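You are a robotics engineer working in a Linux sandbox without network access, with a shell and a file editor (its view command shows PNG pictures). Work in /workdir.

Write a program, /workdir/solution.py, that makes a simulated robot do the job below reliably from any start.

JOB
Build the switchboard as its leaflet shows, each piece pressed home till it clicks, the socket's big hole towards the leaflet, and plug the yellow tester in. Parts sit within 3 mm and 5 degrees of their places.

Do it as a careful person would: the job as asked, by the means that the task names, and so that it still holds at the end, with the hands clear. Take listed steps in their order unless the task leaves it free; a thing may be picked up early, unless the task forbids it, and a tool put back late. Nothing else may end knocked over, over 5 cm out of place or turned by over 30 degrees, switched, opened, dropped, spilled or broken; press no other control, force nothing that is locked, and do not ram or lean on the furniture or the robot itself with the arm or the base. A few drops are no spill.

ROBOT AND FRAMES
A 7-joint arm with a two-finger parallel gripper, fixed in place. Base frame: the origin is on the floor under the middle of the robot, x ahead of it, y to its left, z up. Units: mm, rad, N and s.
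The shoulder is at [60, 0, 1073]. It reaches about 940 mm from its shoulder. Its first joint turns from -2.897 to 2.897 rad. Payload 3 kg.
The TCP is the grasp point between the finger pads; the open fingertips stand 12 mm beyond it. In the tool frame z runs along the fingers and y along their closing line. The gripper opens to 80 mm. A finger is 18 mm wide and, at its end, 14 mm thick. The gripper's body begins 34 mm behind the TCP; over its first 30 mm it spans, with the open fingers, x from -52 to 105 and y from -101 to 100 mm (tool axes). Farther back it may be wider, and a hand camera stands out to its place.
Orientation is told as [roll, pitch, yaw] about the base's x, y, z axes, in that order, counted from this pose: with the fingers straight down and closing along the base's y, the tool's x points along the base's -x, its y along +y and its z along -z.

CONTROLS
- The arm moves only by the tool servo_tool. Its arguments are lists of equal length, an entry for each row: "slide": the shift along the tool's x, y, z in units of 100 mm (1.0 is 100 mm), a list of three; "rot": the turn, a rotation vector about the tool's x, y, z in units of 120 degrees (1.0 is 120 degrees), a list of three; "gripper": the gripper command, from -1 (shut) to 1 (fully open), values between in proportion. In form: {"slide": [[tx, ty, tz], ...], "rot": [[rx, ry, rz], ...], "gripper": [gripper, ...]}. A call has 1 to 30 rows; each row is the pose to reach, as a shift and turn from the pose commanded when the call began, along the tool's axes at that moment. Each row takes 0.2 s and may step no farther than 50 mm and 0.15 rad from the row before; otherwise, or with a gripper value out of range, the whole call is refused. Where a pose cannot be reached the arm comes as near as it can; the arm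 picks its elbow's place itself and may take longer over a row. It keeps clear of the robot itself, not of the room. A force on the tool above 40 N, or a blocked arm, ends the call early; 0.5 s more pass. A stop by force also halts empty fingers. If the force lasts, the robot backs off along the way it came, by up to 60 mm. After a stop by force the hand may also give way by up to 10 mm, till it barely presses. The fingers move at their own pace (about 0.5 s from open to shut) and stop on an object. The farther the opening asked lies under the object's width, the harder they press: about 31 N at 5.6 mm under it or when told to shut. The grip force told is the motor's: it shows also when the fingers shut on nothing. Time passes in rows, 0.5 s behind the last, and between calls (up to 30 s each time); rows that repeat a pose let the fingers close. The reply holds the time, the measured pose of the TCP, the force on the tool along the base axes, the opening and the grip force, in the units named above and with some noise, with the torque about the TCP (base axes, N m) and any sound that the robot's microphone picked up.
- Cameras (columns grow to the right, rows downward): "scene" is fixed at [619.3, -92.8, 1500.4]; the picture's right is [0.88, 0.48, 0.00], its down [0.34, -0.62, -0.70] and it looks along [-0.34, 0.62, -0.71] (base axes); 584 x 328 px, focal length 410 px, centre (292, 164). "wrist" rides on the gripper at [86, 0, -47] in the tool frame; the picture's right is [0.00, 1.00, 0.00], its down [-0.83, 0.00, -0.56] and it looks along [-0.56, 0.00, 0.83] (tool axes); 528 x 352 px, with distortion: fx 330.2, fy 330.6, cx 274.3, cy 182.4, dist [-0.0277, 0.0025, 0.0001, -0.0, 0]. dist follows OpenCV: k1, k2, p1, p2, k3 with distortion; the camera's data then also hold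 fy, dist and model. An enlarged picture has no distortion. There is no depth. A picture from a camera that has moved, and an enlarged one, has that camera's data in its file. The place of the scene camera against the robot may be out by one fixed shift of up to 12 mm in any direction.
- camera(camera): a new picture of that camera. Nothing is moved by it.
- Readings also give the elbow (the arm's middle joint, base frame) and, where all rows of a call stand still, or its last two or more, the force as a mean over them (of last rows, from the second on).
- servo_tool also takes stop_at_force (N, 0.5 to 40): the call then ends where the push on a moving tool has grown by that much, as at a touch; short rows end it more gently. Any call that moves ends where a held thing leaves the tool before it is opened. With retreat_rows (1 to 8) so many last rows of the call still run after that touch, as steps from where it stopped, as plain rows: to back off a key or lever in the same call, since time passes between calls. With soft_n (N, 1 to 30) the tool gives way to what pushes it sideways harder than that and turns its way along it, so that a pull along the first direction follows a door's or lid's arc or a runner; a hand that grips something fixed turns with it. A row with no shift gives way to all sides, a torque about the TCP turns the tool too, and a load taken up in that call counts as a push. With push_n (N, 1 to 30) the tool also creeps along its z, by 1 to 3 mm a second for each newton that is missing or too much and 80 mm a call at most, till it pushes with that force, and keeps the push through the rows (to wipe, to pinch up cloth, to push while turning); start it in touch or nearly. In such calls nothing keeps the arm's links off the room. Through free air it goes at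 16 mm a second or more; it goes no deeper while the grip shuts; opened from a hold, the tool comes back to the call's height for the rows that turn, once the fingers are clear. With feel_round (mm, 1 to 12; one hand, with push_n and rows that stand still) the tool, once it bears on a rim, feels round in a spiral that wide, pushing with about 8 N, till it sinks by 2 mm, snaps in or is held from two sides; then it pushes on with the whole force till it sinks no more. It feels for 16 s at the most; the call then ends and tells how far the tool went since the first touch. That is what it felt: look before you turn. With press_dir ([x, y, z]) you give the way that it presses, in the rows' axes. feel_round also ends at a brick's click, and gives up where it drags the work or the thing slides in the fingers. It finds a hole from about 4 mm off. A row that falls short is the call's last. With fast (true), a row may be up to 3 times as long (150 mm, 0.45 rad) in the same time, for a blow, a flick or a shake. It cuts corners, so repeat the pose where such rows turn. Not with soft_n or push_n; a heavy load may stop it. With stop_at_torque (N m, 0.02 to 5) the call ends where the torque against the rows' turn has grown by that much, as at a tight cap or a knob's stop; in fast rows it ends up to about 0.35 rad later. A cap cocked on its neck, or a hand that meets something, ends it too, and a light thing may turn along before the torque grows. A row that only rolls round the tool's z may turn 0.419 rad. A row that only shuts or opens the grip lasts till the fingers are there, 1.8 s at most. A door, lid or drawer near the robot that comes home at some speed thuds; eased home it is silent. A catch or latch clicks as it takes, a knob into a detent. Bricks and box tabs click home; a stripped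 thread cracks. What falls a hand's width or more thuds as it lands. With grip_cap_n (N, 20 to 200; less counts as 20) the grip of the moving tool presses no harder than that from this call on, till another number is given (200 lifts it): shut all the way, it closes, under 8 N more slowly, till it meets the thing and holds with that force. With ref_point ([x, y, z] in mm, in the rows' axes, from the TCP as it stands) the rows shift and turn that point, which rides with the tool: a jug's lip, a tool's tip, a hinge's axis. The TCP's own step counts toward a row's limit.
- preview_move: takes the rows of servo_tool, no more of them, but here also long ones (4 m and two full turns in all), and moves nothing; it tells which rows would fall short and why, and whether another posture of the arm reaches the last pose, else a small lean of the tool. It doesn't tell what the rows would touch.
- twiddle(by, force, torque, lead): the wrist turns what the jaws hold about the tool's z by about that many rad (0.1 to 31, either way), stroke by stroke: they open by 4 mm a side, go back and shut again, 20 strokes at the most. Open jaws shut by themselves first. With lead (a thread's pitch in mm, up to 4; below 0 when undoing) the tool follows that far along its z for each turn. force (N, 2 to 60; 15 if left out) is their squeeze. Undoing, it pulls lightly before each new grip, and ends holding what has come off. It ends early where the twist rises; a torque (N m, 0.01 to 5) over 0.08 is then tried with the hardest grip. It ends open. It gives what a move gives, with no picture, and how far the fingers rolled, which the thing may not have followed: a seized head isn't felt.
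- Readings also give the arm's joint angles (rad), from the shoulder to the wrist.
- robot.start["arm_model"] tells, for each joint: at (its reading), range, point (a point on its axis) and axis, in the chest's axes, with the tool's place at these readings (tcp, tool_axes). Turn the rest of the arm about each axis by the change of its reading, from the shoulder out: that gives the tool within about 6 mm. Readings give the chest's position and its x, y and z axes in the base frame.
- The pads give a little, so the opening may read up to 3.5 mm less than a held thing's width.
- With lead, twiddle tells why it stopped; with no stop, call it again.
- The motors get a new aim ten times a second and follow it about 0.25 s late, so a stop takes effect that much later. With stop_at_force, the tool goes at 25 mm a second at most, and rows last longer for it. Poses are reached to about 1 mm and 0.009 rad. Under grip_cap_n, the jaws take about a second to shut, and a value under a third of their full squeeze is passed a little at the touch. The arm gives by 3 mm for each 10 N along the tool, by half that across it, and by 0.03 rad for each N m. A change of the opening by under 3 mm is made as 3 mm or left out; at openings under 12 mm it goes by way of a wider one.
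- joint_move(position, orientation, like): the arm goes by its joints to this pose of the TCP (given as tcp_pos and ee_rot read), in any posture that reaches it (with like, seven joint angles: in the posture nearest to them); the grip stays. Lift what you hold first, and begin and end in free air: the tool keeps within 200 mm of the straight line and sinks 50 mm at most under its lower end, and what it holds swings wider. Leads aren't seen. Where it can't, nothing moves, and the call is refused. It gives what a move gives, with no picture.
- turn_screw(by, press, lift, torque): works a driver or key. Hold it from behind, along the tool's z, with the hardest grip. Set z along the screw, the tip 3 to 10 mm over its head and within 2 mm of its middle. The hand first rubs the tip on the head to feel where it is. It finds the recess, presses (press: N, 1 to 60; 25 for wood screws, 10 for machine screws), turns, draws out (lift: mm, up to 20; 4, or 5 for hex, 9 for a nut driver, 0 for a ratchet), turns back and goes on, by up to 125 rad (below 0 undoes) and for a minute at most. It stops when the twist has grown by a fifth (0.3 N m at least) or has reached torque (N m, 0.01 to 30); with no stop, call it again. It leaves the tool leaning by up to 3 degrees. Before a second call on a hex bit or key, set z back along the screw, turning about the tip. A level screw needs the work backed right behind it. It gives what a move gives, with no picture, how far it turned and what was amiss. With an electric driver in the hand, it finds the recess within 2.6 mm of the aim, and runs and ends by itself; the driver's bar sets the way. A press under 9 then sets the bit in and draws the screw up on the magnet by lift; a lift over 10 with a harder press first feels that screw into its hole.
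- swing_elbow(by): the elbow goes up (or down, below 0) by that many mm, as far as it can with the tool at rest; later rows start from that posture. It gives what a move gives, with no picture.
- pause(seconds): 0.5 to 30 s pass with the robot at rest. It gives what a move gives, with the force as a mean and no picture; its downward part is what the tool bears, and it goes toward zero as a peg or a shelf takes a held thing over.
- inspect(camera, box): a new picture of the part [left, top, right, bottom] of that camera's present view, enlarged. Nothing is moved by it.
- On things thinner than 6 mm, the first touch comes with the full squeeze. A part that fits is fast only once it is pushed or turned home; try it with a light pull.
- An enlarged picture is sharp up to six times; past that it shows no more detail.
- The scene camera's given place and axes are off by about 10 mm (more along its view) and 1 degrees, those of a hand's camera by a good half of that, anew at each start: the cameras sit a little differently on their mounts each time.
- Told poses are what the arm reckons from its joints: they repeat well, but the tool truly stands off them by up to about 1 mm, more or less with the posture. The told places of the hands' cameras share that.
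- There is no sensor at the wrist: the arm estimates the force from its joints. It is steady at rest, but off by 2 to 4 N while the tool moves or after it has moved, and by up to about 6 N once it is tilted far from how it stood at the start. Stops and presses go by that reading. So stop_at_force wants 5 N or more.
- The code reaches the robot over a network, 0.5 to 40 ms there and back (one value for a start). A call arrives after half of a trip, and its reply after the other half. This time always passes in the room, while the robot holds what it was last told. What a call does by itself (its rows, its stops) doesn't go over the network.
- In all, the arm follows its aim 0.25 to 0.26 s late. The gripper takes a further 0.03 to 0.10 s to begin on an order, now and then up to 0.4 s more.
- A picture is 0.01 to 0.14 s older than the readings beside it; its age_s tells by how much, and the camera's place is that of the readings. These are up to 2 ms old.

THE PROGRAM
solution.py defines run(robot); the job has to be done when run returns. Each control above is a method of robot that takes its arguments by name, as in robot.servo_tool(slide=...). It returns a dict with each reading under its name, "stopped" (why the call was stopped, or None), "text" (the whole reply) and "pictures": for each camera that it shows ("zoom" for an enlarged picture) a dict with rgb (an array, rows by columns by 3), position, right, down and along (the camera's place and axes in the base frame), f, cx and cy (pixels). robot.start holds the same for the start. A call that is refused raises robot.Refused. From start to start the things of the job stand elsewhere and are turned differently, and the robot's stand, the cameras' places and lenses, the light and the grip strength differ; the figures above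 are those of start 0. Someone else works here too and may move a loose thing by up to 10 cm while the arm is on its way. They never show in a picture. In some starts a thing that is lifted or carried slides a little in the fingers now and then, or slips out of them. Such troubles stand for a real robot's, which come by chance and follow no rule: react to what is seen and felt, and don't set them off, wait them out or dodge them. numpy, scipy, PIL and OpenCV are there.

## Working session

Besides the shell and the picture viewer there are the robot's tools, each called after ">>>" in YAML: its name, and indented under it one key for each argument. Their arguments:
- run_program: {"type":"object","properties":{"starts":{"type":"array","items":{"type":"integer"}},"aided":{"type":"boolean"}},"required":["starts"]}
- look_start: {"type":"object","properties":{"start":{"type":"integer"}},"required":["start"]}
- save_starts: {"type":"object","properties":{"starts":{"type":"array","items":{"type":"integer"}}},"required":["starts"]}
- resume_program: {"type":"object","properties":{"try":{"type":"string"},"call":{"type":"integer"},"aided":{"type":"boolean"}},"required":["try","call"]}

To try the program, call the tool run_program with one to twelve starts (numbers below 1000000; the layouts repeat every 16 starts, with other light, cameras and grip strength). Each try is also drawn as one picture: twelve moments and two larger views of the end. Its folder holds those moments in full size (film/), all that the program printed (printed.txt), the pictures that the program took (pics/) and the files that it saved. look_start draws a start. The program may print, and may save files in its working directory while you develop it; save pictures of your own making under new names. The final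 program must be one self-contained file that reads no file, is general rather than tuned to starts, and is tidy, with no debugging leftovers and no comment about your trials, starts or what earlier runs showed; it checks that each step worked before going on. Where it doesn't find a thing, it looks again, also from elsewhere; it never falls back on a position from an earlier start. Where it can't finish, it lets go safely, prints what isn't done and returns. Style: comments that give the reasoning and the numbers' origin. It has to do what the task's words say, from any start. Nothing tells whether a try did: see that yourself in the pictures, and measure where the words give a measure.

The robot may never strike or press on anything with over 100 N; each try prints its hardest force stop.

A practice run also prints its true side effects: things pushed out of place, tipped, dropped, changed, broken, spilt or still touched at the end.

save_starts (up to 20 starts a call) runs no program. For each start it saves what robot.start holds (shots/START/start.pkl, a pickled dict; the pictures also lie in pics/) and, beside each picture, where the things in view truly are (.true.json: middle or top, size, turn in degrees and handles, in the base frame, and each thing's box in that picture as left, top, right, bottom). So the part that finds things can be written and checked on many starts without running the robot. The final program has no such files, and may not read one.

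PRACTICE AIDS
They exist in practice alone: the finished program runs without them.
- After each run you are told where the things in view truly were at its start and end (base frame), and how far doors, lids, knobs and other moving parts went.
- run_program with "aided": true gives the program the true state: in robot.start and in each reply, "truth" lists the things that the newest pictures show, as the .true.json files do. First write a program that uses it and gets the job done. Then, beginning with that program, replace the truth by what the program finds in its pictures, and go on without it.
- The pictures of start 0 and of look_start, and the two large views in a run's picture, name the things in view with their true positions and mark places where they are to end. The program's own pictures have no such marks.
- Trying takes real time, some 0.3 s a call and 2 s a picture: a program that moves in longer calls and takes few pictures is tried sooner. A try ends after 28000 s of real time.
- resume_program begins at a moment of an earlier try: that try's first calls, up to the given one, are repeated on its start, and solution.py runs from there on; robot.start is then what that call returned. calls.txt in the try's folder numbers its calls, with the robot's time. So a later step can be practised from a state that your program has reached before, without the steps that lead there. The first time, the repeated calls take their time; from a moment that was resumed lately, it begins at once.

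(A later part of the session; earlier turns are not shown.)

View /workdir/runs/023_start57/film.png

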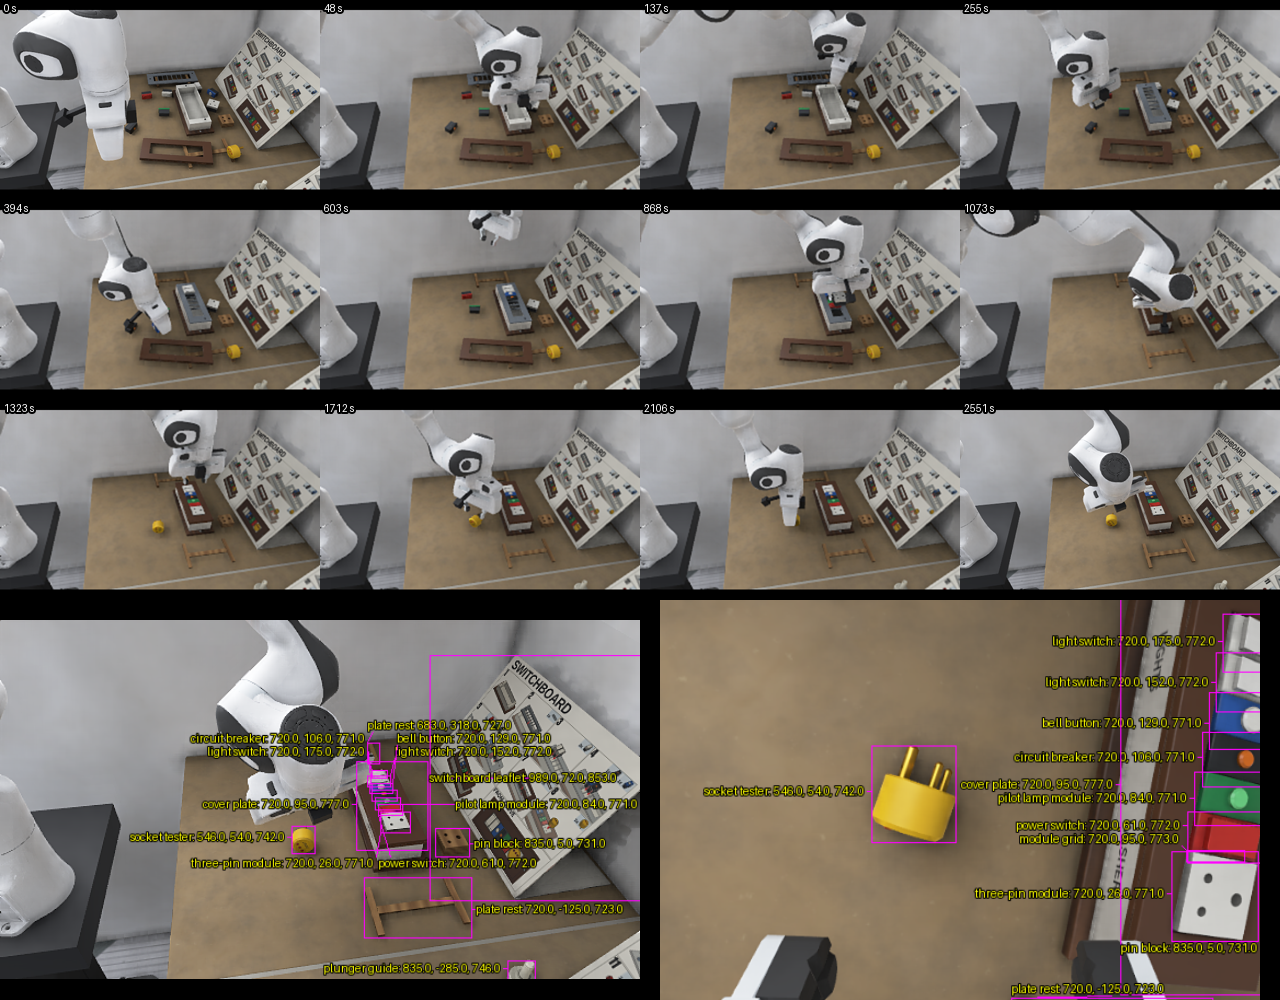

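```bash
cd /workdir && sed -n 157,275p runs/023_start57/verbose.txt | cut -c1-200
```

```text
577 p57  press [] [ 0.1  0.1 -2.8] z 26.3 clicks 7
578 p57 --- state
578 p57 PICK socket [ 2. 92. 16.] tilt 1 y w45 l0 d13 o59
583 p58  confirm 1.9mm 1.6d sup 0.90 share 0.79 
590 p58  w 44.9
590 p58 MOUNT
598 p59  inhand [ 0.1  0.  -0. ] [-0.   0.5  0.3] sup 0.75 [-0.   0.1 -0. ] 0.81
602 p59  feel short [-0.3 -0.1  6.2] STOP
604 p59  press ['soft_n'] [ 0.1  0.  -0.4] z 17.9 clicks 7
606 p59 PRESS socket
612 p59  feel short [-0.2  0.2  3.2] STOP
613 p59  HEARD  snap
614 p59  press [] [ 0.3 -0.1 -1.1] z 27.2 clicks 8
615 p59 --- state
615 p59 PICK cover [ 199. -109.   10.] tilt 2 y w22 l-7 d5.5 o28
620 p60  confirm 0.4mm 3.6d sup 0.82 share 0.81 
627 p60  w 21.8
627 p60 MOUNT
636 p61  inhand [0.  0.  0.3] [-1.9 -0.4  0.6] sup 0.74 [-0.  -0.2  0.1] 0.54
642 p61 PRESS cover
648 p61  feel short [0.3 0.1 9. ] STOP
649 p61  STOPPED stopped in row 8: it sank and bears again, or is held from two sides; the commanded pose is now the measured one
650 p61  press ['feel_round'] [-1.5 -3.1 -5.7] z 26.4 clicks 8
651 p61  HEARD  snap
652 p61  press [] [ 0.   0.1 -1.4] z 25.0 clicks 9
653 p61 --- state
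653 p61 PICK tester [246.  88.  28.] tilt 90 z w49 l-7 d14 o63
661 p62  confirm 1.6mm 2.1d sup 0.69 share 0.83 
668 p62  w 48.0
668 p62 LAY [ 224. -151.   21.]
672 p63  inhand [0.  0.  0.2] [0.5 0.  1.9] sup 0.59
676 p63  feel short [-0.1 -0.4  3.6] STOP
678 p63 --- state
692 p66  examine tester [ 213. -160.   21.] tilt 89 13.6mm 30.2d
692 p66 --- state
692 p66 PICK tester [ 213. -160.   21.] tilt 89 y w42 l50 d14 o56
696 p67  confirm 0.4mm 1.3d sup 0.61 share 0.92 
703 p67  w 42.1
703 p67 MOUNT
714 p68  inhand [-2.3  0.   1.9] [-2.   0.1 -2.9] sup 0.65 [-0.1  0.4  0.4] 0.63
718 p68  feel short [ 0.1 -0.2 22.2] STOP
719 p68  STOPPED stopped in row 8: it sank and bears again, or is held from two sides; the commanded pose is now the measured one
720 p68  press ['feel_round'] [ 0.8  1.8 -5.9] z 47.9 clicks 9
722 p68  press ['soft_n'] [ 0.7 -0.4 -0.5] z 47.5 clicks 9
723 p68  HEARD  pop
727 p69  inhand [-1.4 -0.   1.3] [-1.1  0.1 -1.6] sup 0.65 [-0.2  0.4  0.7] 0.49
731 p69  feel short [ 1.1 -0.1 22.7] STOP
732 p69  STOPPED stopped in row 8: it sank and bears again, or is held from two sides; the commanded pose is now the measured one
733 p69  press ['feel_round'] [-0.9  4.7 -5.6] z 49.3 clicks 8
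734 p69  HEARD  snap
735 p69  press ['soft_n'] [ 1.5 -1.  -2. ] z 47.3 clicks 9
740 p70  inhand [ 0.  -0.  -0.2] [-0.1  0.3 -0.1] sup 0.69 [-0.2  0.6  0.2] 0.64
744 p70  feel short [ 0.3  0.  22.5] STOP
745 p70  STOPPED stopped in row 8: it sank and bears again, or is held from two sides; the commanded pose is now the measured one
746 p70  press ['feel_round'] [ 0.2  3.9 -6.3] z 47.7 clicks 9
748 p70  press ['soft_n'] [ 0.9 -0.1 -1.2] z 46.5 clicks 9
749 p70  HEARD  pop
749 p70 PRINT Looking again: the tester does not go in
749 p70 BACKOUT
788 p79  examine tester [  80. -153.   22.] tilt 89 0.6mm 0.9d
788 p79 MAP missing []
788 p79 --- state
788 p79 PRINT Looking again: the cover has come off again
788 p79 BACKOUT
823 p88  examine tester [  80. -153.   22.] tilt 89 0.2mm 1.5d
823 p88 MAP missing []
823 p88 --- state
823 p88 PRESS cover
832 p88  press [] [ 0.   0.  -0.1] z 25.2 clicks 8
833 p88 PRINT Looking again: the cover does not click home
833 p88 BACKOUT
867 p97  examine tester [  80. -153.   22.] tilt 90 0.7mm 9.6d
867 p97 MAP missing []
867 p97 --- state
867 p97 PRESS cover
876 p97  press [] [ 0.1  0.  -0.1] z 25.1 clicks 8
877 p97 PRINT Looking again: the cover does not click home
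877 p97 BACKOUT
911 p106  examine tester [  80. -153.   22.] tilt 90 1.6mm 8.0d
911 p106 MAP missing []
911 p106 --- state
911 p106 PICK tester [  80. -153.   22.] tilt 90 z w49 l0 d14 o63
916 p107  confirm 0.4mm 1.7d sup 0.77 share 0.93 
923 p107  w 47.9
923 p107 LAY [  71. -154.   21.]
926 p108  inhand [ 0.1  0.  -0. ] [-1.4  0.   0.7] sup 0.77
930 p108  feel short [ 0.  -0.2  2.6] STOP
932 p108 --- state
945 p111  examine tester [  73. -164.   23.] tilt 89 9.2mm 26.1d
945 p111 --- state
945 p111 PICK tester [  73. -164.   23.] tilt 89 z w49 l0 d14 o63
949 p112  confirm 0.8mm 1.4d sup 0.77 share 0.93 
956 p112  w 47.9
956 p112 LAY [  71. -154.   21.]
958 p113  inhand [0.1 0.  0. ] [-1.4  0.1  1.2] sup 0.75
962 p113  feel short [-0.3 -0.3  2.9] STOP
964 p113 --- state
977 p116  examine tester [  75. -161.   22.] tilt 89 6.3mm 8.6d
977 p116 --- state
977 p116 PICK tester [  75. -161.   22.] tilt 89 y w42 l0 d14 o56
982 p117  confirm 2.3mm 0.7d sup 0.70 share 0.86 
989 p117  w 41.7
989 p117 LAY [  42. -152.   20.]
992 p118  inhand [0.1 0.  0.2] [ 1.1 -0.2  0.7] sup 0.56
996 p118  feel short [ 0.4 -0.   4.2] STOP
998 p118 --- state
1010 p121  examine tester [  40. -165.   21.] tilt 89 10.6mm 29.7d
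1010 p121 --- state
1010 p121 PICK tester [  40. -165.   21.] tilt 89 z w49 l0 d14 o63
1016 p122  confirm 1.4mm 1.5d sup 0.69 share 0.80 
1023 p122  w 47.9
1023 p122 LAY [  42. -152.   21.]
1025 p123  inhand [ 0.1  0.  -0. ] [0.7 0.1 0.2] sup 0.73
1029 p123  feel short [-0.5  0.2  2.3] STOP
1031 p123 --- state
1043 p126  examine tester [  35. -164.   21.] tilt 88 13.0mm 26.3d
1043 p126 --- state
1043 p126 PICK tester [  35. -164.   21.] tilt 88 z w49 l0 d14 o63
1049 p127  confirm 0.8mm 1.8d sup 0.65 share 0.77 
```

```bash
cd /workdir && cat src/k_handle.py src/g_hand.py
```

```text
# ======================================================================
# Handling
# ======================================================================
class Handler:
    """Picks, sets down and mounts parts; every step is checked, and raises Trouble if it failed."""
    HOVER = 45.0            # from here the camera has the part in the middle of its picture
    PUSH = 30.0             # the firmest push that a push fit is said to need
    RUB = 10.0              # just over the 8 N with which the hand feels round for a hole
    # How far a part hangs over its seat for the last look: just clear of all it has to enter.
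    LAST_LOOK = {GRID: 12.0, COVER: 24.0, TESTER: 28.0}
    # Nearer to its seat than this a part has entered it, and stays there when it is let go.
    ENTERED = {GRID: 3.5, COVER: 5.0, TESTER: 12.0}
    # Openings at which both fingertips bear on a part's rim and on no button or lamp, and that rim's height.
    PRESS_ON = {GRID: (50.0, GRID_TOP), COVER: (55.0, COVER.high[2]), TESTER: (22.0, TESTER_TOP)}
    HOME = 1.0              # what the arm can be off by; a part that stands no higher is home

    def __init__(self, hand, pilot, eyes):
        self.hand, self.pilot, self.eyes = hand, pilot, eyes
        self.held = self.grip = self.hold = None        # the part, its pinch and its pose in tool axes
        self.taken_at = None                            # the tool pose at which it was taken up
        self.aim = None                                 # the tool pose that the present step works at
        self.claimed = 0                                # the clicks that the mounted parts account for

    @property
    def scene(self):
        return self.eyes.scene

    @property
    def clicked(self):
        return self.hand.clicks > self.claimed

    def rise(self, height):
        self.pilot.go(raised(self.hand.T, height), step=10)

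    def pick(self, part, grip):
        """Take the part up; tells False, having touched nothing, if it lies otherwise than was thought."""
        hand, pilot = self.hand, self.pilot
        pilot.terrain, self.aim = self.scene.terrain(), grip.tool(part.T)
        hand.set_opening(grip.opening)
        pilot.travel(grip.tool(part.T, self.HOVER))
        if not self.eyes.confirm(part):
            if part.examined:
                raise Trouble(f'the {part.name} is not where it was')
            self.eyes.recheck(part)
            return False
        above, tool = grip.tool(part.T, grip.depth + 6), grip.tool(part.T)
        if hand.feel(above, 4) < 2.5:
            hand.settle(above)
            hand.feel(tool)
        if apart(hand.T, tool)[0] > 2.5:
            raise Trouble(f'the hand met something on the way to the {part.name}')
        hand.set_opening(grip.width - 10)       # twice what the full squeeze needs
        self.held, self.grip, self.taken_at, part.lost_at = part, grip, tool, None
        self.hold = shift(y=-(inv(hand.T) @ tool)[1, 3]) @ inv(hand.T) @ part.T       # the jaws centre it
        if not self.grips_well():
            self.release()
            raise Trouble(f'the fingers missed the {part.name}')
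        pilot.terrain, pilot.load = self.scene.terrain([part]), apply(self.hold, part.shape.points)
        if hand.feel(pose(grip.tool(part.T, 35)[:3, 3] - tool[:3, 3]) @ hand.T, 5, 15) > 5:
            raise Trouble(f'the {part.name} is caught, or has slipped')
        self.check_grip()
        self.check_board()
        return True

    def grips_well(self):
        """The pads give, so a held part reads up to 3.5 mm thinner than it is."""
        return -4 < self.hand.opening - self.grip.width < 2.5

    def check_grip(self):
        if not self.grips_well():
            raise Trouble(f'the {self.held.name} is not properly in the fingers')

    def check_board(self):
        """If something was heard to come off, it is the part mounted last: that one stands out most."""
        mounted = [part for part in self.scene.parts if part.mounted]
        if mounted and self.hand.clicks < self.claimed:
            mounted[-1].mounted, mounted[-1].presses, self.claimed = False, 0, self.hand.clicks
            raise Trouble(f'the {mounted[-1].name} has come off again')

    def release(self):
        part = self.held
        part.T, part.examined = self.hand.T @ self.hold, False
        self.hand.set_opening(self.grip.opening)
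        self.held, self.pilot.load = None, np.zeros((0, 3))
        self.rise(self.HOVER)

    def _fit_held(self, view):
        """Between flat pads a part can only slide, and turn about the closing line; a round one also rolls.

        One picture tells such moves badly from each other. So the part is taken to be where it was
        gripped, or else to have slid the way its weight pulled, unless that is clearly not so.
        """
        tool, shape = self.hand.T, self.held.shape
        rolls, play = ((0, -0.2, 0.2), 0.1) if shape is TESTER else ((0,), 0.03)

        def fitted(hold, axes=LEVEL, across=0.7, along=0.7, twist=0.015):
            fit = Fit(shape, tool @ hold, (across, 0.15, along, play, twist, play), (tool @ axes)[:3, :3])
            fit_edges([fit], [view], (3, 1.5, 1, 0.6))
            return fit

        def merit(fit):
            return fit.shown * (fit.support - 0.3)

        fit = fitted(self.hold)
        if fit.support < 0.6:
            pulls = [turn('y', np.arctan2(-T[2, 0], -T[2, 2])) for T in (self.taken_at, tool)]
            slid = max((fitted(pose(way * axes[:3, 2]) @ self.hold, axes, along=2)
                        for axes in pulls for way in (2, 4.5, 7, 10)), key=merit)
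            if slid.support > fit.support + 0.1 and merit(slid) > merit(fit):
                fit = slid
        if fit.support < 0.35:
            slides = (0, -4, 4, -10, 10)
            moved = max((fitted(shift(x, 0, z) @ turn('y', angle) @ self.hold @ turn('z', roll), LEVEL, 4, 4, 0.12)
                         for x, z, angle, roll in itertools.product(slides, slides, (0, -0.15, 0.15, -0.4, 0.4), rolls)),
                        key=merit)
            if moved.support > 0.55:
                fit = fitted(inv(tool) @ moved.T)
        return fit

    def look_in_hand(self, target=None):
        """Measure how the part sits in the fingers; with a target on the board, also the board's
        pose in the same picture, so that the camera's errors cancel. Gives the board's pose."""
        hand, scene, part = self.hand, self.scene, self.held
        self.check_grip()
        poses = [hand.T @ self.hold] + ([] if target is None else [target])
        view = self.eyes.picture(np.vstack([apply(T, part.shape.corners) for T in poses]), 15)
        fits = [self._fit_held(view)]
        if target is not None:
            fits.append(Fit(scene.built(), scene.board, (1, 1, 0.7, 0.003, 0.003, 0.005)))
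        fit_edges(fits, [view], (2, 1.2, 0.8, 0.6), lens=hand.lens)
        hand.lens.error = hand.lens.expected.copy()
        if fits[0].support < 0.3:
            raise Trouble(f'the {part.name} has shifted in the fingers')
        self.hold = inv(hand.T) @ fits[0].T
        self.pilot.load = apply(self.hold, part.shape.points)
        return fits[-1].T

    def has_room(self, T):
        """Whether the hand can bring the held part to T; the part may sit otherwise than was planned."""
        tool, terrain = T @ inv(self.hold), self.pilot.terrain
        return (terrain.room(HAND_SKIN, tool) >= 1.5 and terrain.lowest(HAND.corners, tool) >= 1
                and self.pilot.posture(tool) is not None)

    def lower(self, goal, slack):
        """Lower the held part till it touches, at most `slack` mm over its goal, and let it go."""
        part = self.held
        if self.hand.feel(raised(goal, -2) @ inv(self.hold), 1.2, 5) > slack + 2:
            raise Trouble(f'the {part.name} met something on its way to the table')
        self.release()
        part.T = landed(part.shape, part.T, self.scene.table[2, 3])

    def set_down(self, goal, planned):
        """Set the held part down, righted from the planned tool pose as far as the hand has room to."""
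        self.aim = planned
        self.pilot.travel(raised(planned, 30))
        self.look_in_hand()
        for share in (1, 0.5, 0):
            T = between(planned @ self.hold, goal, share)
            T = raised(T, -self.pilot.terrain.lowest(self.held.shape.corners, T))
            if self.has_room(T):
                self.hand.settle(raised(T @ inv(self.hold), 12))
                return self.lower(T, 6)
        raise Trouble(f'the {self.held.name} has turned too far in the fingers')

    def mount(self, seat):
        """Bring the held part into its seat and press it home."""
        hand, part = self.hand, self.held
        on_board = inv(self.scene.board) @ seat
        lift, entered = self.LAST_LOOK.get(part.shape, 36.0), self.ENTERED.get(part.shape, 9.0)
        self.aim = seat @ inv(self.hold)
        self.pilot.travel(raised(self.aim, lift))
        for _ in range(3):
            hand.settle(raised(seat, lift) @ inv(self.hold))
            seat = self.look_in_hand(seat) @ on_board
            if not self.has_room(seat):
                raise Trouble(f'the {part.name} has turned too far in the fingers')
            tool = seat @ inv(self.hold)
            hand.settle(raised(tool, lift - 4))
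            if part.shape is COVER:
                # The inner finger stops just short of the modules; the cover drops the rest of the way.
                fingers = apply(tool, self.grip.points())
                hand.feel(raised(tool, self.pilot.terrain.sunk(fingers) + 0.7), 1.5, 5)
                self.check_grip()
                break
            hand.feel(raised(tool, -1), 1.5)
            self.check_grip()
            # The firm push gives way to the sides: a stiff one could wedge the part and lever its seat out.
            touch = hand.T[2, 3]
            deepest = hand.press(self.RUB, feel_round=3)[2, 3] if touch - tool[2, 3] > entered else -np.inf
            if deepest < touch - 2 and not self.clicked:
                deepest = hand.press(self.PUSH, soft_n=3)[2, 3]
            if self.clicked or deepest - tool[2, 3] < entered:
                break
            self.rise(tool[2, 3] + lift - hand.T[2, 3])
        else:
            raise Trouble(f'the {part.name} does not go in')
        self.release()
        part.T, part.presses = seat, 0
        if not self.clicked or part.shape is TESTER:
            self.press_home(part, seat)
        self.done(part, self.scene.board @ on_board)

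    def done(self, part, seat):
        part.T, part.mounted, self.claimed = seat, True, self.hand.clicks

    def press_home(self, part, seat):
        """Press a part that lies in its seat with the fingertips. One that stays silent only counts
        as home the second time, when it has been looked at in between."""
        hand, pilot = self.hand, self.pilot
        straddle, height = self.PRESS_ON.get(part.shape, (37.0, FLANGE[1]))
        pilot.terrain = self.scene.terrain()
        tool = pilot.either_way(seat @ shift(z=height + TIP) @ DOWN)
        part.presses += 1
        hand.set_opening(straddle)
        pilot.travel(raised(tool, 30))
        hand.settle(raised(tool, 18))
        if hand.feel(raised(tool, -1), 1.5) > 5 and part.shape is COVER:
            hand.press(self.RUB, feel_round=3)      # a rail has caught on the modules' ends; rub it off them
        proud = hand.press(self.PUSH)[2, 3] - tool[2, 3]
        self.rise(self.HOVER)
        if not (proud < 3 * self.HOME if self.clicked else -2 * self.HOME < proud < self.HOME and part.presses > 1):
            raise Trouble(f'the {part.name} does not click home')
        self.done(part, seat)

    def shove(self, shove):
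        """Shift a part over the table with the shut fingers, and look where it has got to."""
        hand, pilot, part, tool = self.hand, self.pilot, shove.part, shove.tool
        pilot.terrain, self.aim = self.scene.terrain(), tool
        hand.set_opening(0)
        pilot.travel(raised(tool, self.HOVER))
        part.shoves += 1
        goal, slack = (raised(tool, -4), 8) if shove.on_top else (tool, 2)
        if hand.feel(goal, 2, 5) > slack:
            raise Trouble(f'the hand met something on the way to the {part.name}')
        if shove.on_top:
            hand.line(raised(hand.T, -2))       # some 7 N, by how the arm gives
        start, ahead = hand.T, unit(shove.way)
        hand.feel(pose(shove.way + shove.GAP * ahead) @ start, 3, 12)
        moved = (hand.T - start)[:3, 3] * [1, 1, 0]
        hand.line(pose(2 * (UP if shove.on_top else -ahead)) @ hand.T)
        self.rise(self.HOVER)
        part.T = pose((0.5 if shove.on_top else 0.9) * moved) @ part.T      # it slips or rolls under the fingers
        self.eyes.recheck(part)

    def back_out(self):
        """After trouble: get clear, and lay what is still in the fingers on a free part of the table."""
        hand, pilot, part = self.hand, self.pilot, self.held
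        hand.feel(raised(hand.T, self.HOVER), 5, 20)
        if part is None:
            return
        if hand.opening < hand.asked + 1.5:     # the jaws have shut on nothing
            part.lost_at, self.held, pilot.load = hand.T[:3, 3], None, np.zeros((0, 3))
            return
        planner, G = Planner(pilot, self.scene, part, pilot.terrain), inv(self.hold)
        stances = [planner.stance(self.grip, G, rank)[1] for rank in planner.stances()]
        for stance in stances + [pose(R=(T @ self.hold)[:3, :3]) for T in (hand.T, DOWN)]:
            goal = None if stance is None else planner.lay(self.grip, G, stance, hand.T[:3, 3])[1]
            if goal is not None:
                self.aim = goal @ G
                pilot.travel(raised(self.aim, 30))
                self.lower(goal, 22)        # it may hang otherwise than is known
                return
        raise Trouble(f'there is no room to put the {part.name} down')

    def let_go(self):
        """The last resort: lower what is held till it touches, and leave it there."""
        hand = self.hand
        if self.held is not None:
            hand.feel(raised(hand.T, self.scene.table[2, 3] + TIP - hand.T[2, 3]), 5)
            hand.set_opening(self.grip.opening)
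        hand.feel(raised(hand.T, self.HOVER), 5, 20)
# ======================================================================
# Driving the robot
# ======================================================================
class Trouble(Exception):
    """A step did not go as planned; the scene has to be looked at anew."""


class NoWay(Trouble):
    """The arm can't get to a pose; nothing has moved."""


class Hand:
    """The robot's controls in base-frame terms."""

    def __init__(self, robot):
        self.robot, self.reading = robot, robot.start
        self.arm, self.lens = Arm(robot.start), Lens()
        self.asked = 80.0               # the opening last asked for
        self.clicks = 0                 # catches heard to take, less those heard to come off again

    @property
    def T(self):
        return tool_pose(self.reading)

    @property
    def q(self):
        return np.array(self.reading['joint angles'], float)

    @property
    def opening(self):
        return float(self.reading['grip_width'])

    @property
    def force(self):
        return np.array(self.reading['contact_force'], float)

    def _note(self, reply):
        self.reading = reply
        heard = reply['text'].partition('heard:')[2].partition('\n')[0]
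        self.clicks += heard.count('snap') + heard.count('click') - heard.count('pop')
        return reply['stopped']

    def rows(self, poses, **options):
        """Run through poses given in the tool's present axes; tells why the call stopped, if it did."""
        return self._note(self.robot.servo_tool(
            slide=[(T[:3, 3] / 100).tolist() for T in poses],
            rot=[(rotvec(T) / deg(120)).tolist() for T in poses],
            gripper=[float(np.clip(self.asked / 40 - 1, -1, 1))] * len(poses), **options))

    def line(self, T, step=20.0, **options):
        """Go straight to a pose, in rows of `step` mm."""
        goal = inv(self.T) @ T
        distance, angle = apart(np.eye(4), goal)
        n = int(np.clip(np.ceil(max(distance / step, angle / 0.1)), 1, 30))
        return self.rows([between(np.eye(4), goal, (k + 1) / n) for k in range(n)], **options)

    def settle(self, T):
        """Take out what the arm falls short of a pose by."""
        for _ in range(3):
            distance, angle = apart(self.T, T)
            if distance < 0.3 and angle < 0.003:
                break
            self.line(T)

    def feel(self, T, step=2.0, force=8.0):
        """Go slowly towards a pose till something is touched; tells by how much it fell short."""
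        self.line(T, step, stop_at_force=force)
        return apart(self.T, T)[0]

    def press(self, force, **options):
        """Push straight down, giving way to the sides, then take the load off again."""
        down = (-UP @ self.T[:3, :3]).tolist()
        self.rows([np.eye(4)] * 8, push_n=force, press_dir=down, **options)
        deepest = self.T
        self.rows([pose(-0.25 * max(self.force[2], 0) * np.array(down))])     # the arm gives 0.3 mm a newton
        return deepest

    def jump(self, q):
        """Go by the joints to a posture near by, or straight to its pose if that is refused."""
        T = self.arm.frames(q)[-1]
        angles = Rotation.from_matrix((T @ DOWN)[:3, :3]).as_euler('xyz')
        try:
            return self._note(self.robot.joint_move(position=T[:3, 3].tolist(), orientation=angles.tolist(),
                                                    like=q.tolist()))
        except self.robot.Refused:
            return self.line(T)

    def set_opening(self, opening):
        self.asked = float(np.clip(opening, 0, 80))
        return self.rows([np.eye(4)])

    def wait(self, seconds=0.5):
        return self._note(self.robot.pause(seconds=seconds))

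    def picture(self, points=None, border=10.0):
        """A picture of the hand camera, enlarged to the points and `border` mm round them."""
        lens = self.robot.start['pictures']['wrist']
        size = np.array(lens['rgb'].shape[1::-1])
        low, high = np.zeros(2), size
        if points is not None:
            c = apply(inv(self.T @ CAMERA @ self.lens.offset), points)
            depth = np.maximum(c[:, 2:], 20.0)
            uv = c[:, :2] / depth * lens['f'] + [lens['cx'], lens['cy']]
            half = (uv.max(0) - uv.min(0)) / 2 + border * lens['f'] / depth.min()
            half = size / 2 * np.clip((half / size * 2).max(), 1 / 6, 1)
            middle = np.clip((uv.max(0) + uv.min(0)) / 2, half, size - half)
            low, high = middle - half, middle + half
        reply = self.robot.inspect(camera='wrist', box=[int(round(v)) for v in (*low, *high)])
        fingers = [(FINGER, self.T @ T) for T in finger_poses(self.opening)]
        return View(reply['pictures']['zoom'], self.lens, fingers)
```

```bash
cd /workdir && cat dev/ov.py && python dev/ov.py runs/023_start57 c2 63 66 67 68 69 70 && cat src/b_shapes.py
```

```text
import sys,glob,cv2,numpy as np
fs=sorted(glob.glob(sys.argv[1]+'/ov_*.jpg')); a=sys.argv[2:]
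cols=4; w=440
if a and a[0].startswith('c'): cols=int(a[0][1:]); w=min(528,1760//cols); a=a[1:]
if a: fs=[f for f in fs if any((int(x.split('-')[0])<=int(f[-7:-4])<=int(x.split('-')[-1])) for x in a)]
ims=[cv2.putText(cv2.resize(cv2.imread(f),(w,w*2//3),interpolation=cv2.INTER_AREA),f[-7:-4],(w-36,14),0,0.5,(0,255,255),1) for f in fs]
while len(ims)%cols: ims.append(np.zeros_like(ims[0]))
cv2.imwrite('/tmp/a.png',np.vstack([np.hstack(ims[k:k+cols]) for k in range(0,len(ims),cols)]))
# ======================================================================
# The kit. Sizes were measured in calibrated close-ups, to about 0.3 mm.
# In the board's frame the origin is the middle of the box's rim, x runs
# from the light switches to the socket and y points at the leaflet.
# ======================================================================
BOX_HEIGHT = 50.0               # the rim above the table
PITCH = 22.8                    # from one window of the grid to the next
GRID_TOP = 6.0
FLANGE = (22.7, 31.0)           # a module's face plate: lower and upper side above its foot
PEGS = ((-106.0, 0.0), (106.0, 20.0))
# The socket's holes and the tester's pins: x, y, radius and length of the pin.
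PINS = ((0.0, 12.5, 3.5, 20.6), (9.53, -9.72, 2.5, 15.9), (-9.53, -9.72, 2.5, 15.9))
TESTER_RADIUS, TESTER_TOP = 21.0, 28.0

BOX = Shape(frame(119, 42, 96, 38, -39, 0, 'white')
            + [brick(-96, 96, -38, 38, -39, -33, 'white'),
               brick(-135, 135, -54, 54, -BOX_HEIGHT, -39, 'brown')]
            + [lathe([(2.9, 0), (2.9, 3.2), (1.9, 4.3)], 'dark', x, y) for x, y in PEGS])
GRID = Shape(frame(119, 42, 90, 21.2, 0, GRID_TOP, 'dark')
             + [brick(x - 1.2, x + 1.2, -21.2, 21.2, 0, GRID_TOP, 'dark') for x in PITCH * np.arange(-3, 3)],
             [(rect(3.5, 3.5, GRID_TOP, x, y), 'hole') for x, y in PEGS])
COVER = Shape(frame(123, 46, 92.8, 23.5, 6, 12, 'brown') + frame(123, 46, 120, 43, 0, 6, 'brown'))
REST_HEIGHT = {GRID: 14.0, COVER: 6.0}      # the wooden rests that these two come on
TESTER_BODY = Shape([lathe([(20, 0), (TESTER_RADIUS, 1), (TESTER_RADIUS, 25), (18, TESTER_TOP)], 'yellow', n=32)], step=2)
TESTER = Shape(TESTER_BODY.solids
               + [lathe([(r - 0.9, -length), (r, 1.2 - length), (r, 0)], 'brass', x, y, 12)
                  for x, y, r, length in PINS]
               + [lathe([(2.5, TESTER_TOP), (2.5, TESTER_TOP + 0.8)], 'glass', x, 8, 12) for x in (-10, 0, 10)],
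               step=2)
PIN_BLOCK = Shape([brick(-24, 24, -24, 24, 0, 23, 'wood')],
                  [(ring(r + 0.8, 23, x, y), 'hole') for x, y, r, _ in PINS])


def module(half_width, colour, extras=(), marks=()):
    """A dark body with a chamfered foot under a face plate that is 45 mm long."""
    x, y = half_width - 1.35, 20.8
    body = Solid(rect(x - 2, y - 2, 0) + rect(x, y, 2.2) + rect(x, y, FLANGE[0]), 'dark')
    plate = brick(-half_width, half_width, -22.5, 22.5, *FLANGE, colour)
    return Shape([body, plate, *extras], marks, step=2)


def rocker(colour):
    """Two wedges that meet in a shallow V."""
    return [Solid([(x, v, z) for x in (-8.5, 8.5) for v, z in ((0, 31), (0, 32.4), (y, 31), (y, 34.7))], colour)
            for y in (-17, 17)]


def button(radius, colour):
    return [lathe([(radius, 31), (radius, 33.4), (radius - 0.8, 34.2)], colour)]


SWITCH = module(11.1, 'white', rocker('white'))
BELL = module(11.1, 'blue', button(7.3, 'white'))
BREAKER = module(11.1, 'dark', button(5, 'orange'))
LAMP = module(11.1, 'green', button(6, 'green'))
POWER = module(11.1, 'red', rocker('red'))
SOCKET = module(22.5, 'white', marks=[(ring(r + 0.35, 31, x, y), 'hole') for x, y, r, _ in PINS])

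MODULES = (SWITCH, BELL, BREAKER, LAMP, POWER, SOCKET)
```

View /tmp/a.png

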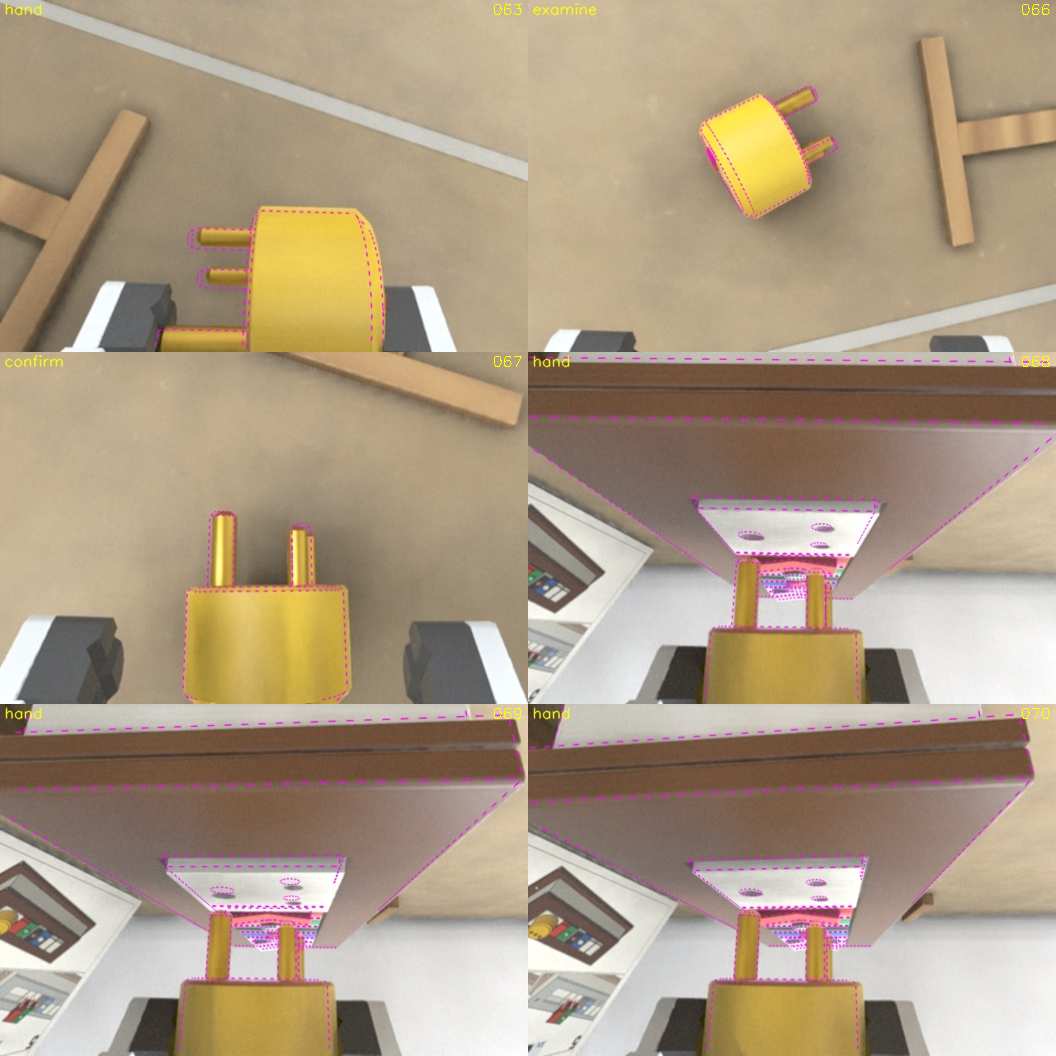

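```bash
cd /workdir && for d in runs/02[1-3]_*; do echo "== $d"; awk '/PICK tester/{p=$0; buf=""} /PICK/&&!/tester/{p=""} p&&/MOUNT/{print p; on=1} on&&/inhand|press|HEARD|feel short|PRINT/{print "    " $0} /--- state|BACKOUT/{on=0}' $d/verbose.txt | cut -c1-130; done
```

```text
== runs/021_start32
== runs/021_start35
523 p49 PICK tester [136. 128.  22.] tilt 27 x w42 l40 d16 o56
    547 p51  inhand [0.3 0.  0.1] [ 0.4  0.  -1. ] sup 0.81 [-0.6  0.6 -0.1] 0.66
    551 p51  feel short [ 1.  -0.5 15.7] STOP
    552 p51  HEARD  snap
    553 p51  press ['feel_round'] [  0.7   0.1 -11.9] z 40.6 clicks 10
    570 p51  press [] [ 0.4 -0.4 -0.2] z 55.1 clicks 10
== runs/021_start38
612 p62 PICK tester [  75. -161.   22.] tilt 90 x w42 l50 d14 o56
    633 p64  inhand [ 0.1 -0.  -0.1] [0.5 0.2 0.5] sup 0.65 [ 0.3 -0.1 -0.2] 0.64
    637 p64  feel short [-0.7 -0.2 20.8] STOP
    639 p64  press ['feel_round'] [ -0.8  -0.9 -18.4] z 32.5 clicks 9
    649 p64  HEARD  snap
    649 p64  feel short [0.3 1.1 3.1] STOP
    651 p64  press [] [ 0.8  0.2 -1.4] z 54.9 clicks 10
== runs/021_start41
542 p50 PICK tester [ 216. -158.   23.] tilt 90 y w42 l50 d14 o56
    564 p52  inhand [-0.2  0.  -0.1] [ 1.7 -0.   2.4] sup 0.83 [0.4 0.7 0.2] 0.71
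    568 p52  feel short [-0.2 -1.8 21. ] STOP
    569 p52  HEARD  snap
    570 p52  press ['feel_round'] [  0.2  -0.8 -19.7] z 32.7 clicks 10
    581 p52  press [] [ 0.4  0.1 -0.1] z 55.1 clicks 10
== runs/021_start42
604 p66 PICK tester [  12. -182.   24.] tilt 93 y w42 l50 d14 o56
    625 p68  inhand [-1.6  0.   1.1] [ 0.9 -0.2  0.4] sup 0.71 [ 0.2  0.3 -0.1] 0.39
    629 p68  feel short [-0.1 -0.7 22.8] STOP
    630 p68  HEARD  snap
    631 p68  press ['feel_round'] [ -0.5  -0.4 -19.4] z 34.3 clicks 10
    642 p68  press [] [ 0.5  0.2 -0.2] z 55.2 clicks 10
== runs/021_start43
501 p43 PICK tester [-117.   69.   22.] tilt 15 x w42 l7 d16 o56
    525 p45  inhand [ 0.  -0.   0.2] [ 0.3 -0.1 -0.5] sup 0.82 [-0.5 -0.1  0.2] 0.43
    529 p45  feel short [ 1.   0.6 16.9] STOP
    530 p45  HEARD  snap
    531 p45  press ['feel_round'] [  1.    1.  -14.3] z 37.9 clicks 10
    543 p45  press [] [ 0.5  0.4 -0.2] z 55.1 clicks 10
== runs/022_start32
672 p70 PICK tester [  38. -184.   23.] tilt 90 y w42 l50 d14 o56
    697 p72  inhand [-0.2  0.   0.2] [0.5 0.1 1.5] sup 0.73 [ 0.7  0.2 -0. ] 0.34
    701 p72  feel short [ 0.2  0.4 23.3] STOP
    703 p72  press ['feel_round'] [  0.4  -1.1 -14.5] z 39.5 clicks 9
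    704 p72  HEARD  snap
    705 p72  press ['soft_n'] [ 0.5 -0.3 -5.6] z 33.9 clicks 10
    716 p72  feel short [ 0.2 -0.2  2.4] STOP
    718 p72  press [] [ 0.4  0.4 -0.3] z 55.4 clicks 10
== runs/022_start33
1029 p147 PICK tester [ 129. -157.   22.] tilt 90 y w42 l50 d14 o56
    1051 p149  inhand [-0.3 -0.  -0.2] [ 0.  -0.1 -0. ] sup 0.77 [-0.5  0.7  0.1] 0.66
    1055 p149  feel short [ 0.  -1.5 14.8] STOP
    1057 p149  press ['feel_round'] [ 0.7 -0.6 -8.4] z 37.4 clicks 9
    1058 p149  HEARD  snap
    1059 p149  press ['soft_n'] [ 0.   0.1 -5.4] z 32.0 clicks 10
    1070 p149  press [] [ 0.   0.1 -0.2] z 55.1 clicks 10
== runs/022_start43
578 p53 PICK tester [-137. -221.   23.] tilt 89 y w42 l50 d14 o56
    600 p55  inhand [-0.2  0.   0.1] [-0.3  0.3 -0.5] sup 0.82 [-0.2  0.7  0.4] 0.70
    604 p55  feel short [ 0.6 -0.3  7.5] STOP
    605 p55  HEARD  snap
    606 p55  press ['soft_n'] [ 0.   0.  -6.2] z 33.0 clicks 10
    618 p55  press [] [ 0.4  0.5 -0.2] z 55.0 clicks 10
== runs/022_start44
720 p82 PICK tester [101. 121.  27.] tilt 1 x w42 l0 d13 o56
    739 p84  inhand [0.3 0.  0.5] [-0.2 -0.8  1.3] sup 0.80 [ 0.5 -0.1  0.6] 0.64
    743 p84  feel short [-0.1 -0.9 24.6] STOP
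    745 p84  press ['feel_round'] [ -1.2   0.3 -15.3] z 48.1 clicks 9
    746 p84  HEARD  snap
    747 p84  press ['soft_n'] [-0.2  0.3 -5.3] z 42.9 clicks 10
    759 p84  press [] [-0.6  0.1 -0.9] z 55.0 clicks 10
== runs/022_start45
524 p47 PICK tester [102.  77.  27.] tilt 0 x w42 l0 d16 o56
    542 p49  inhand [0.4 0.  0. ] [ 0.2  0.1 -2.1] sup 0.76 [ 0.6 -0.4  0.1] 0.72
    546 p49  feel short [-0.5  0.4 23. ] STOP
    548 p49  press ['feel_round'] [-0.4  0.3 -8.5] z 48.3 clicks 9
    550 p49  press ['soft_n'] [ 0.7 -0.4 -8.3] z 40.0 clicks 9
    559 p49  feel short [0.3 0.3 5.8] STOP
    560 p49  HEARD  snap
    561 p49  press [] [-1.2  0.1 -3.9] z 55.2 clicks 10
== runs/022_start47
747 p88 PICK tester [ 136. -184.   22.] tilt 89 y w42 l50 d14 o56
    770 p90  inhand [ 0.1  0.  -0.1] [-1.  -0.1 -0.5] sup 0.72 [-0.1  0.4  0.3] 0.71
    774 p90  feel short [ 0.3 -0.2 10.7] STOP
    775 p90  HEARD  snap
    776 p90  press ['soft_n'] [ 0.7 -0.3 -9.3] z 32.9 clicks 10
    789 p90  press [] [ 0.3  0.3 -0.2] z 54.6 clicks 10
== runs/023_start56
823 p99 PICK tester [  74. -162.   22.] tilt 89 y w42 l46 d14 o56
    844 p101  inhand [0.2 0.  0.2] [-0.6 -0.6 -1.6] sup 0.62 [-0.   0.2  0.5] 0.63
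    848 p101  feel short [ 0.2 -0.3 14.9] STOP
    850 p101  press ['feel_round'] [-0.5 -0.4 -8.4] z 38.3 clicks 9
    851 p101  HEARD  snap
    852 p101  press ['soft_n'] [ 0.2 -1.  -6. ] z 32.3 clicks 10
    865 p101  press [] [ 0.3  0.1 -0.2] z 55.0 clicks 10
== runs/023_start57
692 p66 PICK tester [ 213. -160.   21.] tilt 89 y w42 l50 d14 o56
    714 p68  inhand [-2.3  0.   1.9] [-2.   0.1 -2.9] sup 0.65 [-0.1  0.4  0.4] 0.63
    718 p68  feel short [ 0.1 -0.2 22.2] STOP
    720 p68  press ['feel_round'] [ 0.8  1.8 -5.9] z 47.9 clicks 9
    722 p68  press ['soft_n'] [ 0.7 -0.4 -0.5] z 47.5 clicks 9
    723 p68  HEARD  pop
    727 p69  inhand [-1.4 -0.   1.3] [-1.1  0.1 -1.6] sup 0.65 [-0.2  0.4  0.7] 0.49
    731 p69  feel short [ 1.1 -0.1 22.7] STOP
    733 p69  press ['feel_round'] [-0.9  4.7 -5.6] z 49.3 clicks 8
    734 p69  HEARD  snap
    735 p69  press ['soft_n'] [ 1.5 -1.  -2. ] z 47.3 clicks 9
    740 p70  inhand [ 0.  -0.  -0.2] [-0.1  0.3 -0.1] sup 0.69 [-0.2  0.6  0.2] 0.64
    744 p70  feel short [ 0.3  0.  22.5] STOP
    746 p70  press ['feel_round'] [ 0.2  3.9 -6.3] z 47.7 clicks 9
    748 p70  press ['soft_n'] [ 0.9 -0.1 -1.2] z 46.5 clicks 9
    749 p70  HEARD  pop
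    749 p70 PRINT Looking again: the tester does not go in
== runs/023_start58
576 p50 PICK tester [  12. -182.   22.] tilt 90 y w42 l46 d14 o56
    588 p51 PRINT Looking again: a move was stopped: stopped in row 4: the held thing left the tool; the commanded pose is now the
665 p70 PICK tester [  -9. -185.   21.] tilt 90 y w42 l46 d14 o56
    677 p71 PRINT Looking again: a move was stopped: stopped in row 1: the held thing left the tool; the commanded pose is now the
709 p80 PICK tester [ -13. -177.   22.] tilt 91 y w42 l46 d14 o56
    730 p82  inhand [-0.1  0.  -0.2] [ 0.3 -0.1  0.5] sup 0.74 [0.2 0.4 0.4] 0.65
    734 p82  feel short [ 0.1 -1.  13.6] STOP
    736 p82  press ['feel_round'] [ 0.1  0.  -7.2] z 38.1 clicks 9
    737 p82  HEARD  snap
    738 p82  press ['soft_n'] [ 0.3 -0.4 -5.3] z 32.8 clicks 10
    751 p82  press [] [ 0.4  0.  -0.1] z 55.0 clicks 10
== runs/023_start59
600 p53 PICK tester [-140. -222.   23.] tilt 89 y w42 l50 d14 o56
    623 p55  inhand [0.2 0.  0.4] [-0.2 -0.3 -0.7] sup 0.68 [-0.2  0.5  0.7] 0.64
    627 p55  feel short [ 0.3  0.3 21.4] STOP
    629 p55  press ['feel_round'] [  0.8  -1.4 -12.9] z 41.0 clicks 9
    630 p55  HEARD  snap
    631 p55  press ['soft_n'] [ 1.4 -0.8 -7.8] z 33.2 clicks 10
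    643 p55  press [] [ 0.5  0.4 -0.2] z 55.2 clicks 10
== runs/023_start60
603 p50 PICK tester [102. 121.  28.] tilt 6 x w42 l7 d16 o56
    623 p52  inhand [0.2 0.  0.4] [-0.4 -0.9 -1.4] sup 0.72 [-0.2 -1.   0.3] 0.64
    627 p52  feel short [-0.2 -0.  21.9] STOP
    629 p52  press ['feel_round'] [ -1.1  -0.7 -13.9] z 44.0 clicks 9
    630 p52  HEARD  snap
    631 p52  press ['soft_n'] [ 0.9  0.6 -5.9] z 38.1 clicks 10
    642 p52  press [] [ 0.2  0.  -0.1] z 55.6 clicks 10
== runs/023_start61
693 p70 PICK tester [101.  80.  27.] tilt 1 x w42 l0 d13 o56
    715 p72  inhand [0.3 0.  0.4] [ 0.1 -0.7 -0.3] sup 0.79 [-0.9  0.3  0.3] 0.60
    719 p72  feel short [ 1.   0.3 10.1] STOP
    720 p72  HEARD  snap
    721 p72  press ['soft_n'] [ 1.1 -0.2 -7.4] z 40.0 clicks 10
    733 p72  press [] [ 0.6 -0.1 -0.3] z 54.9 clicks 10
```

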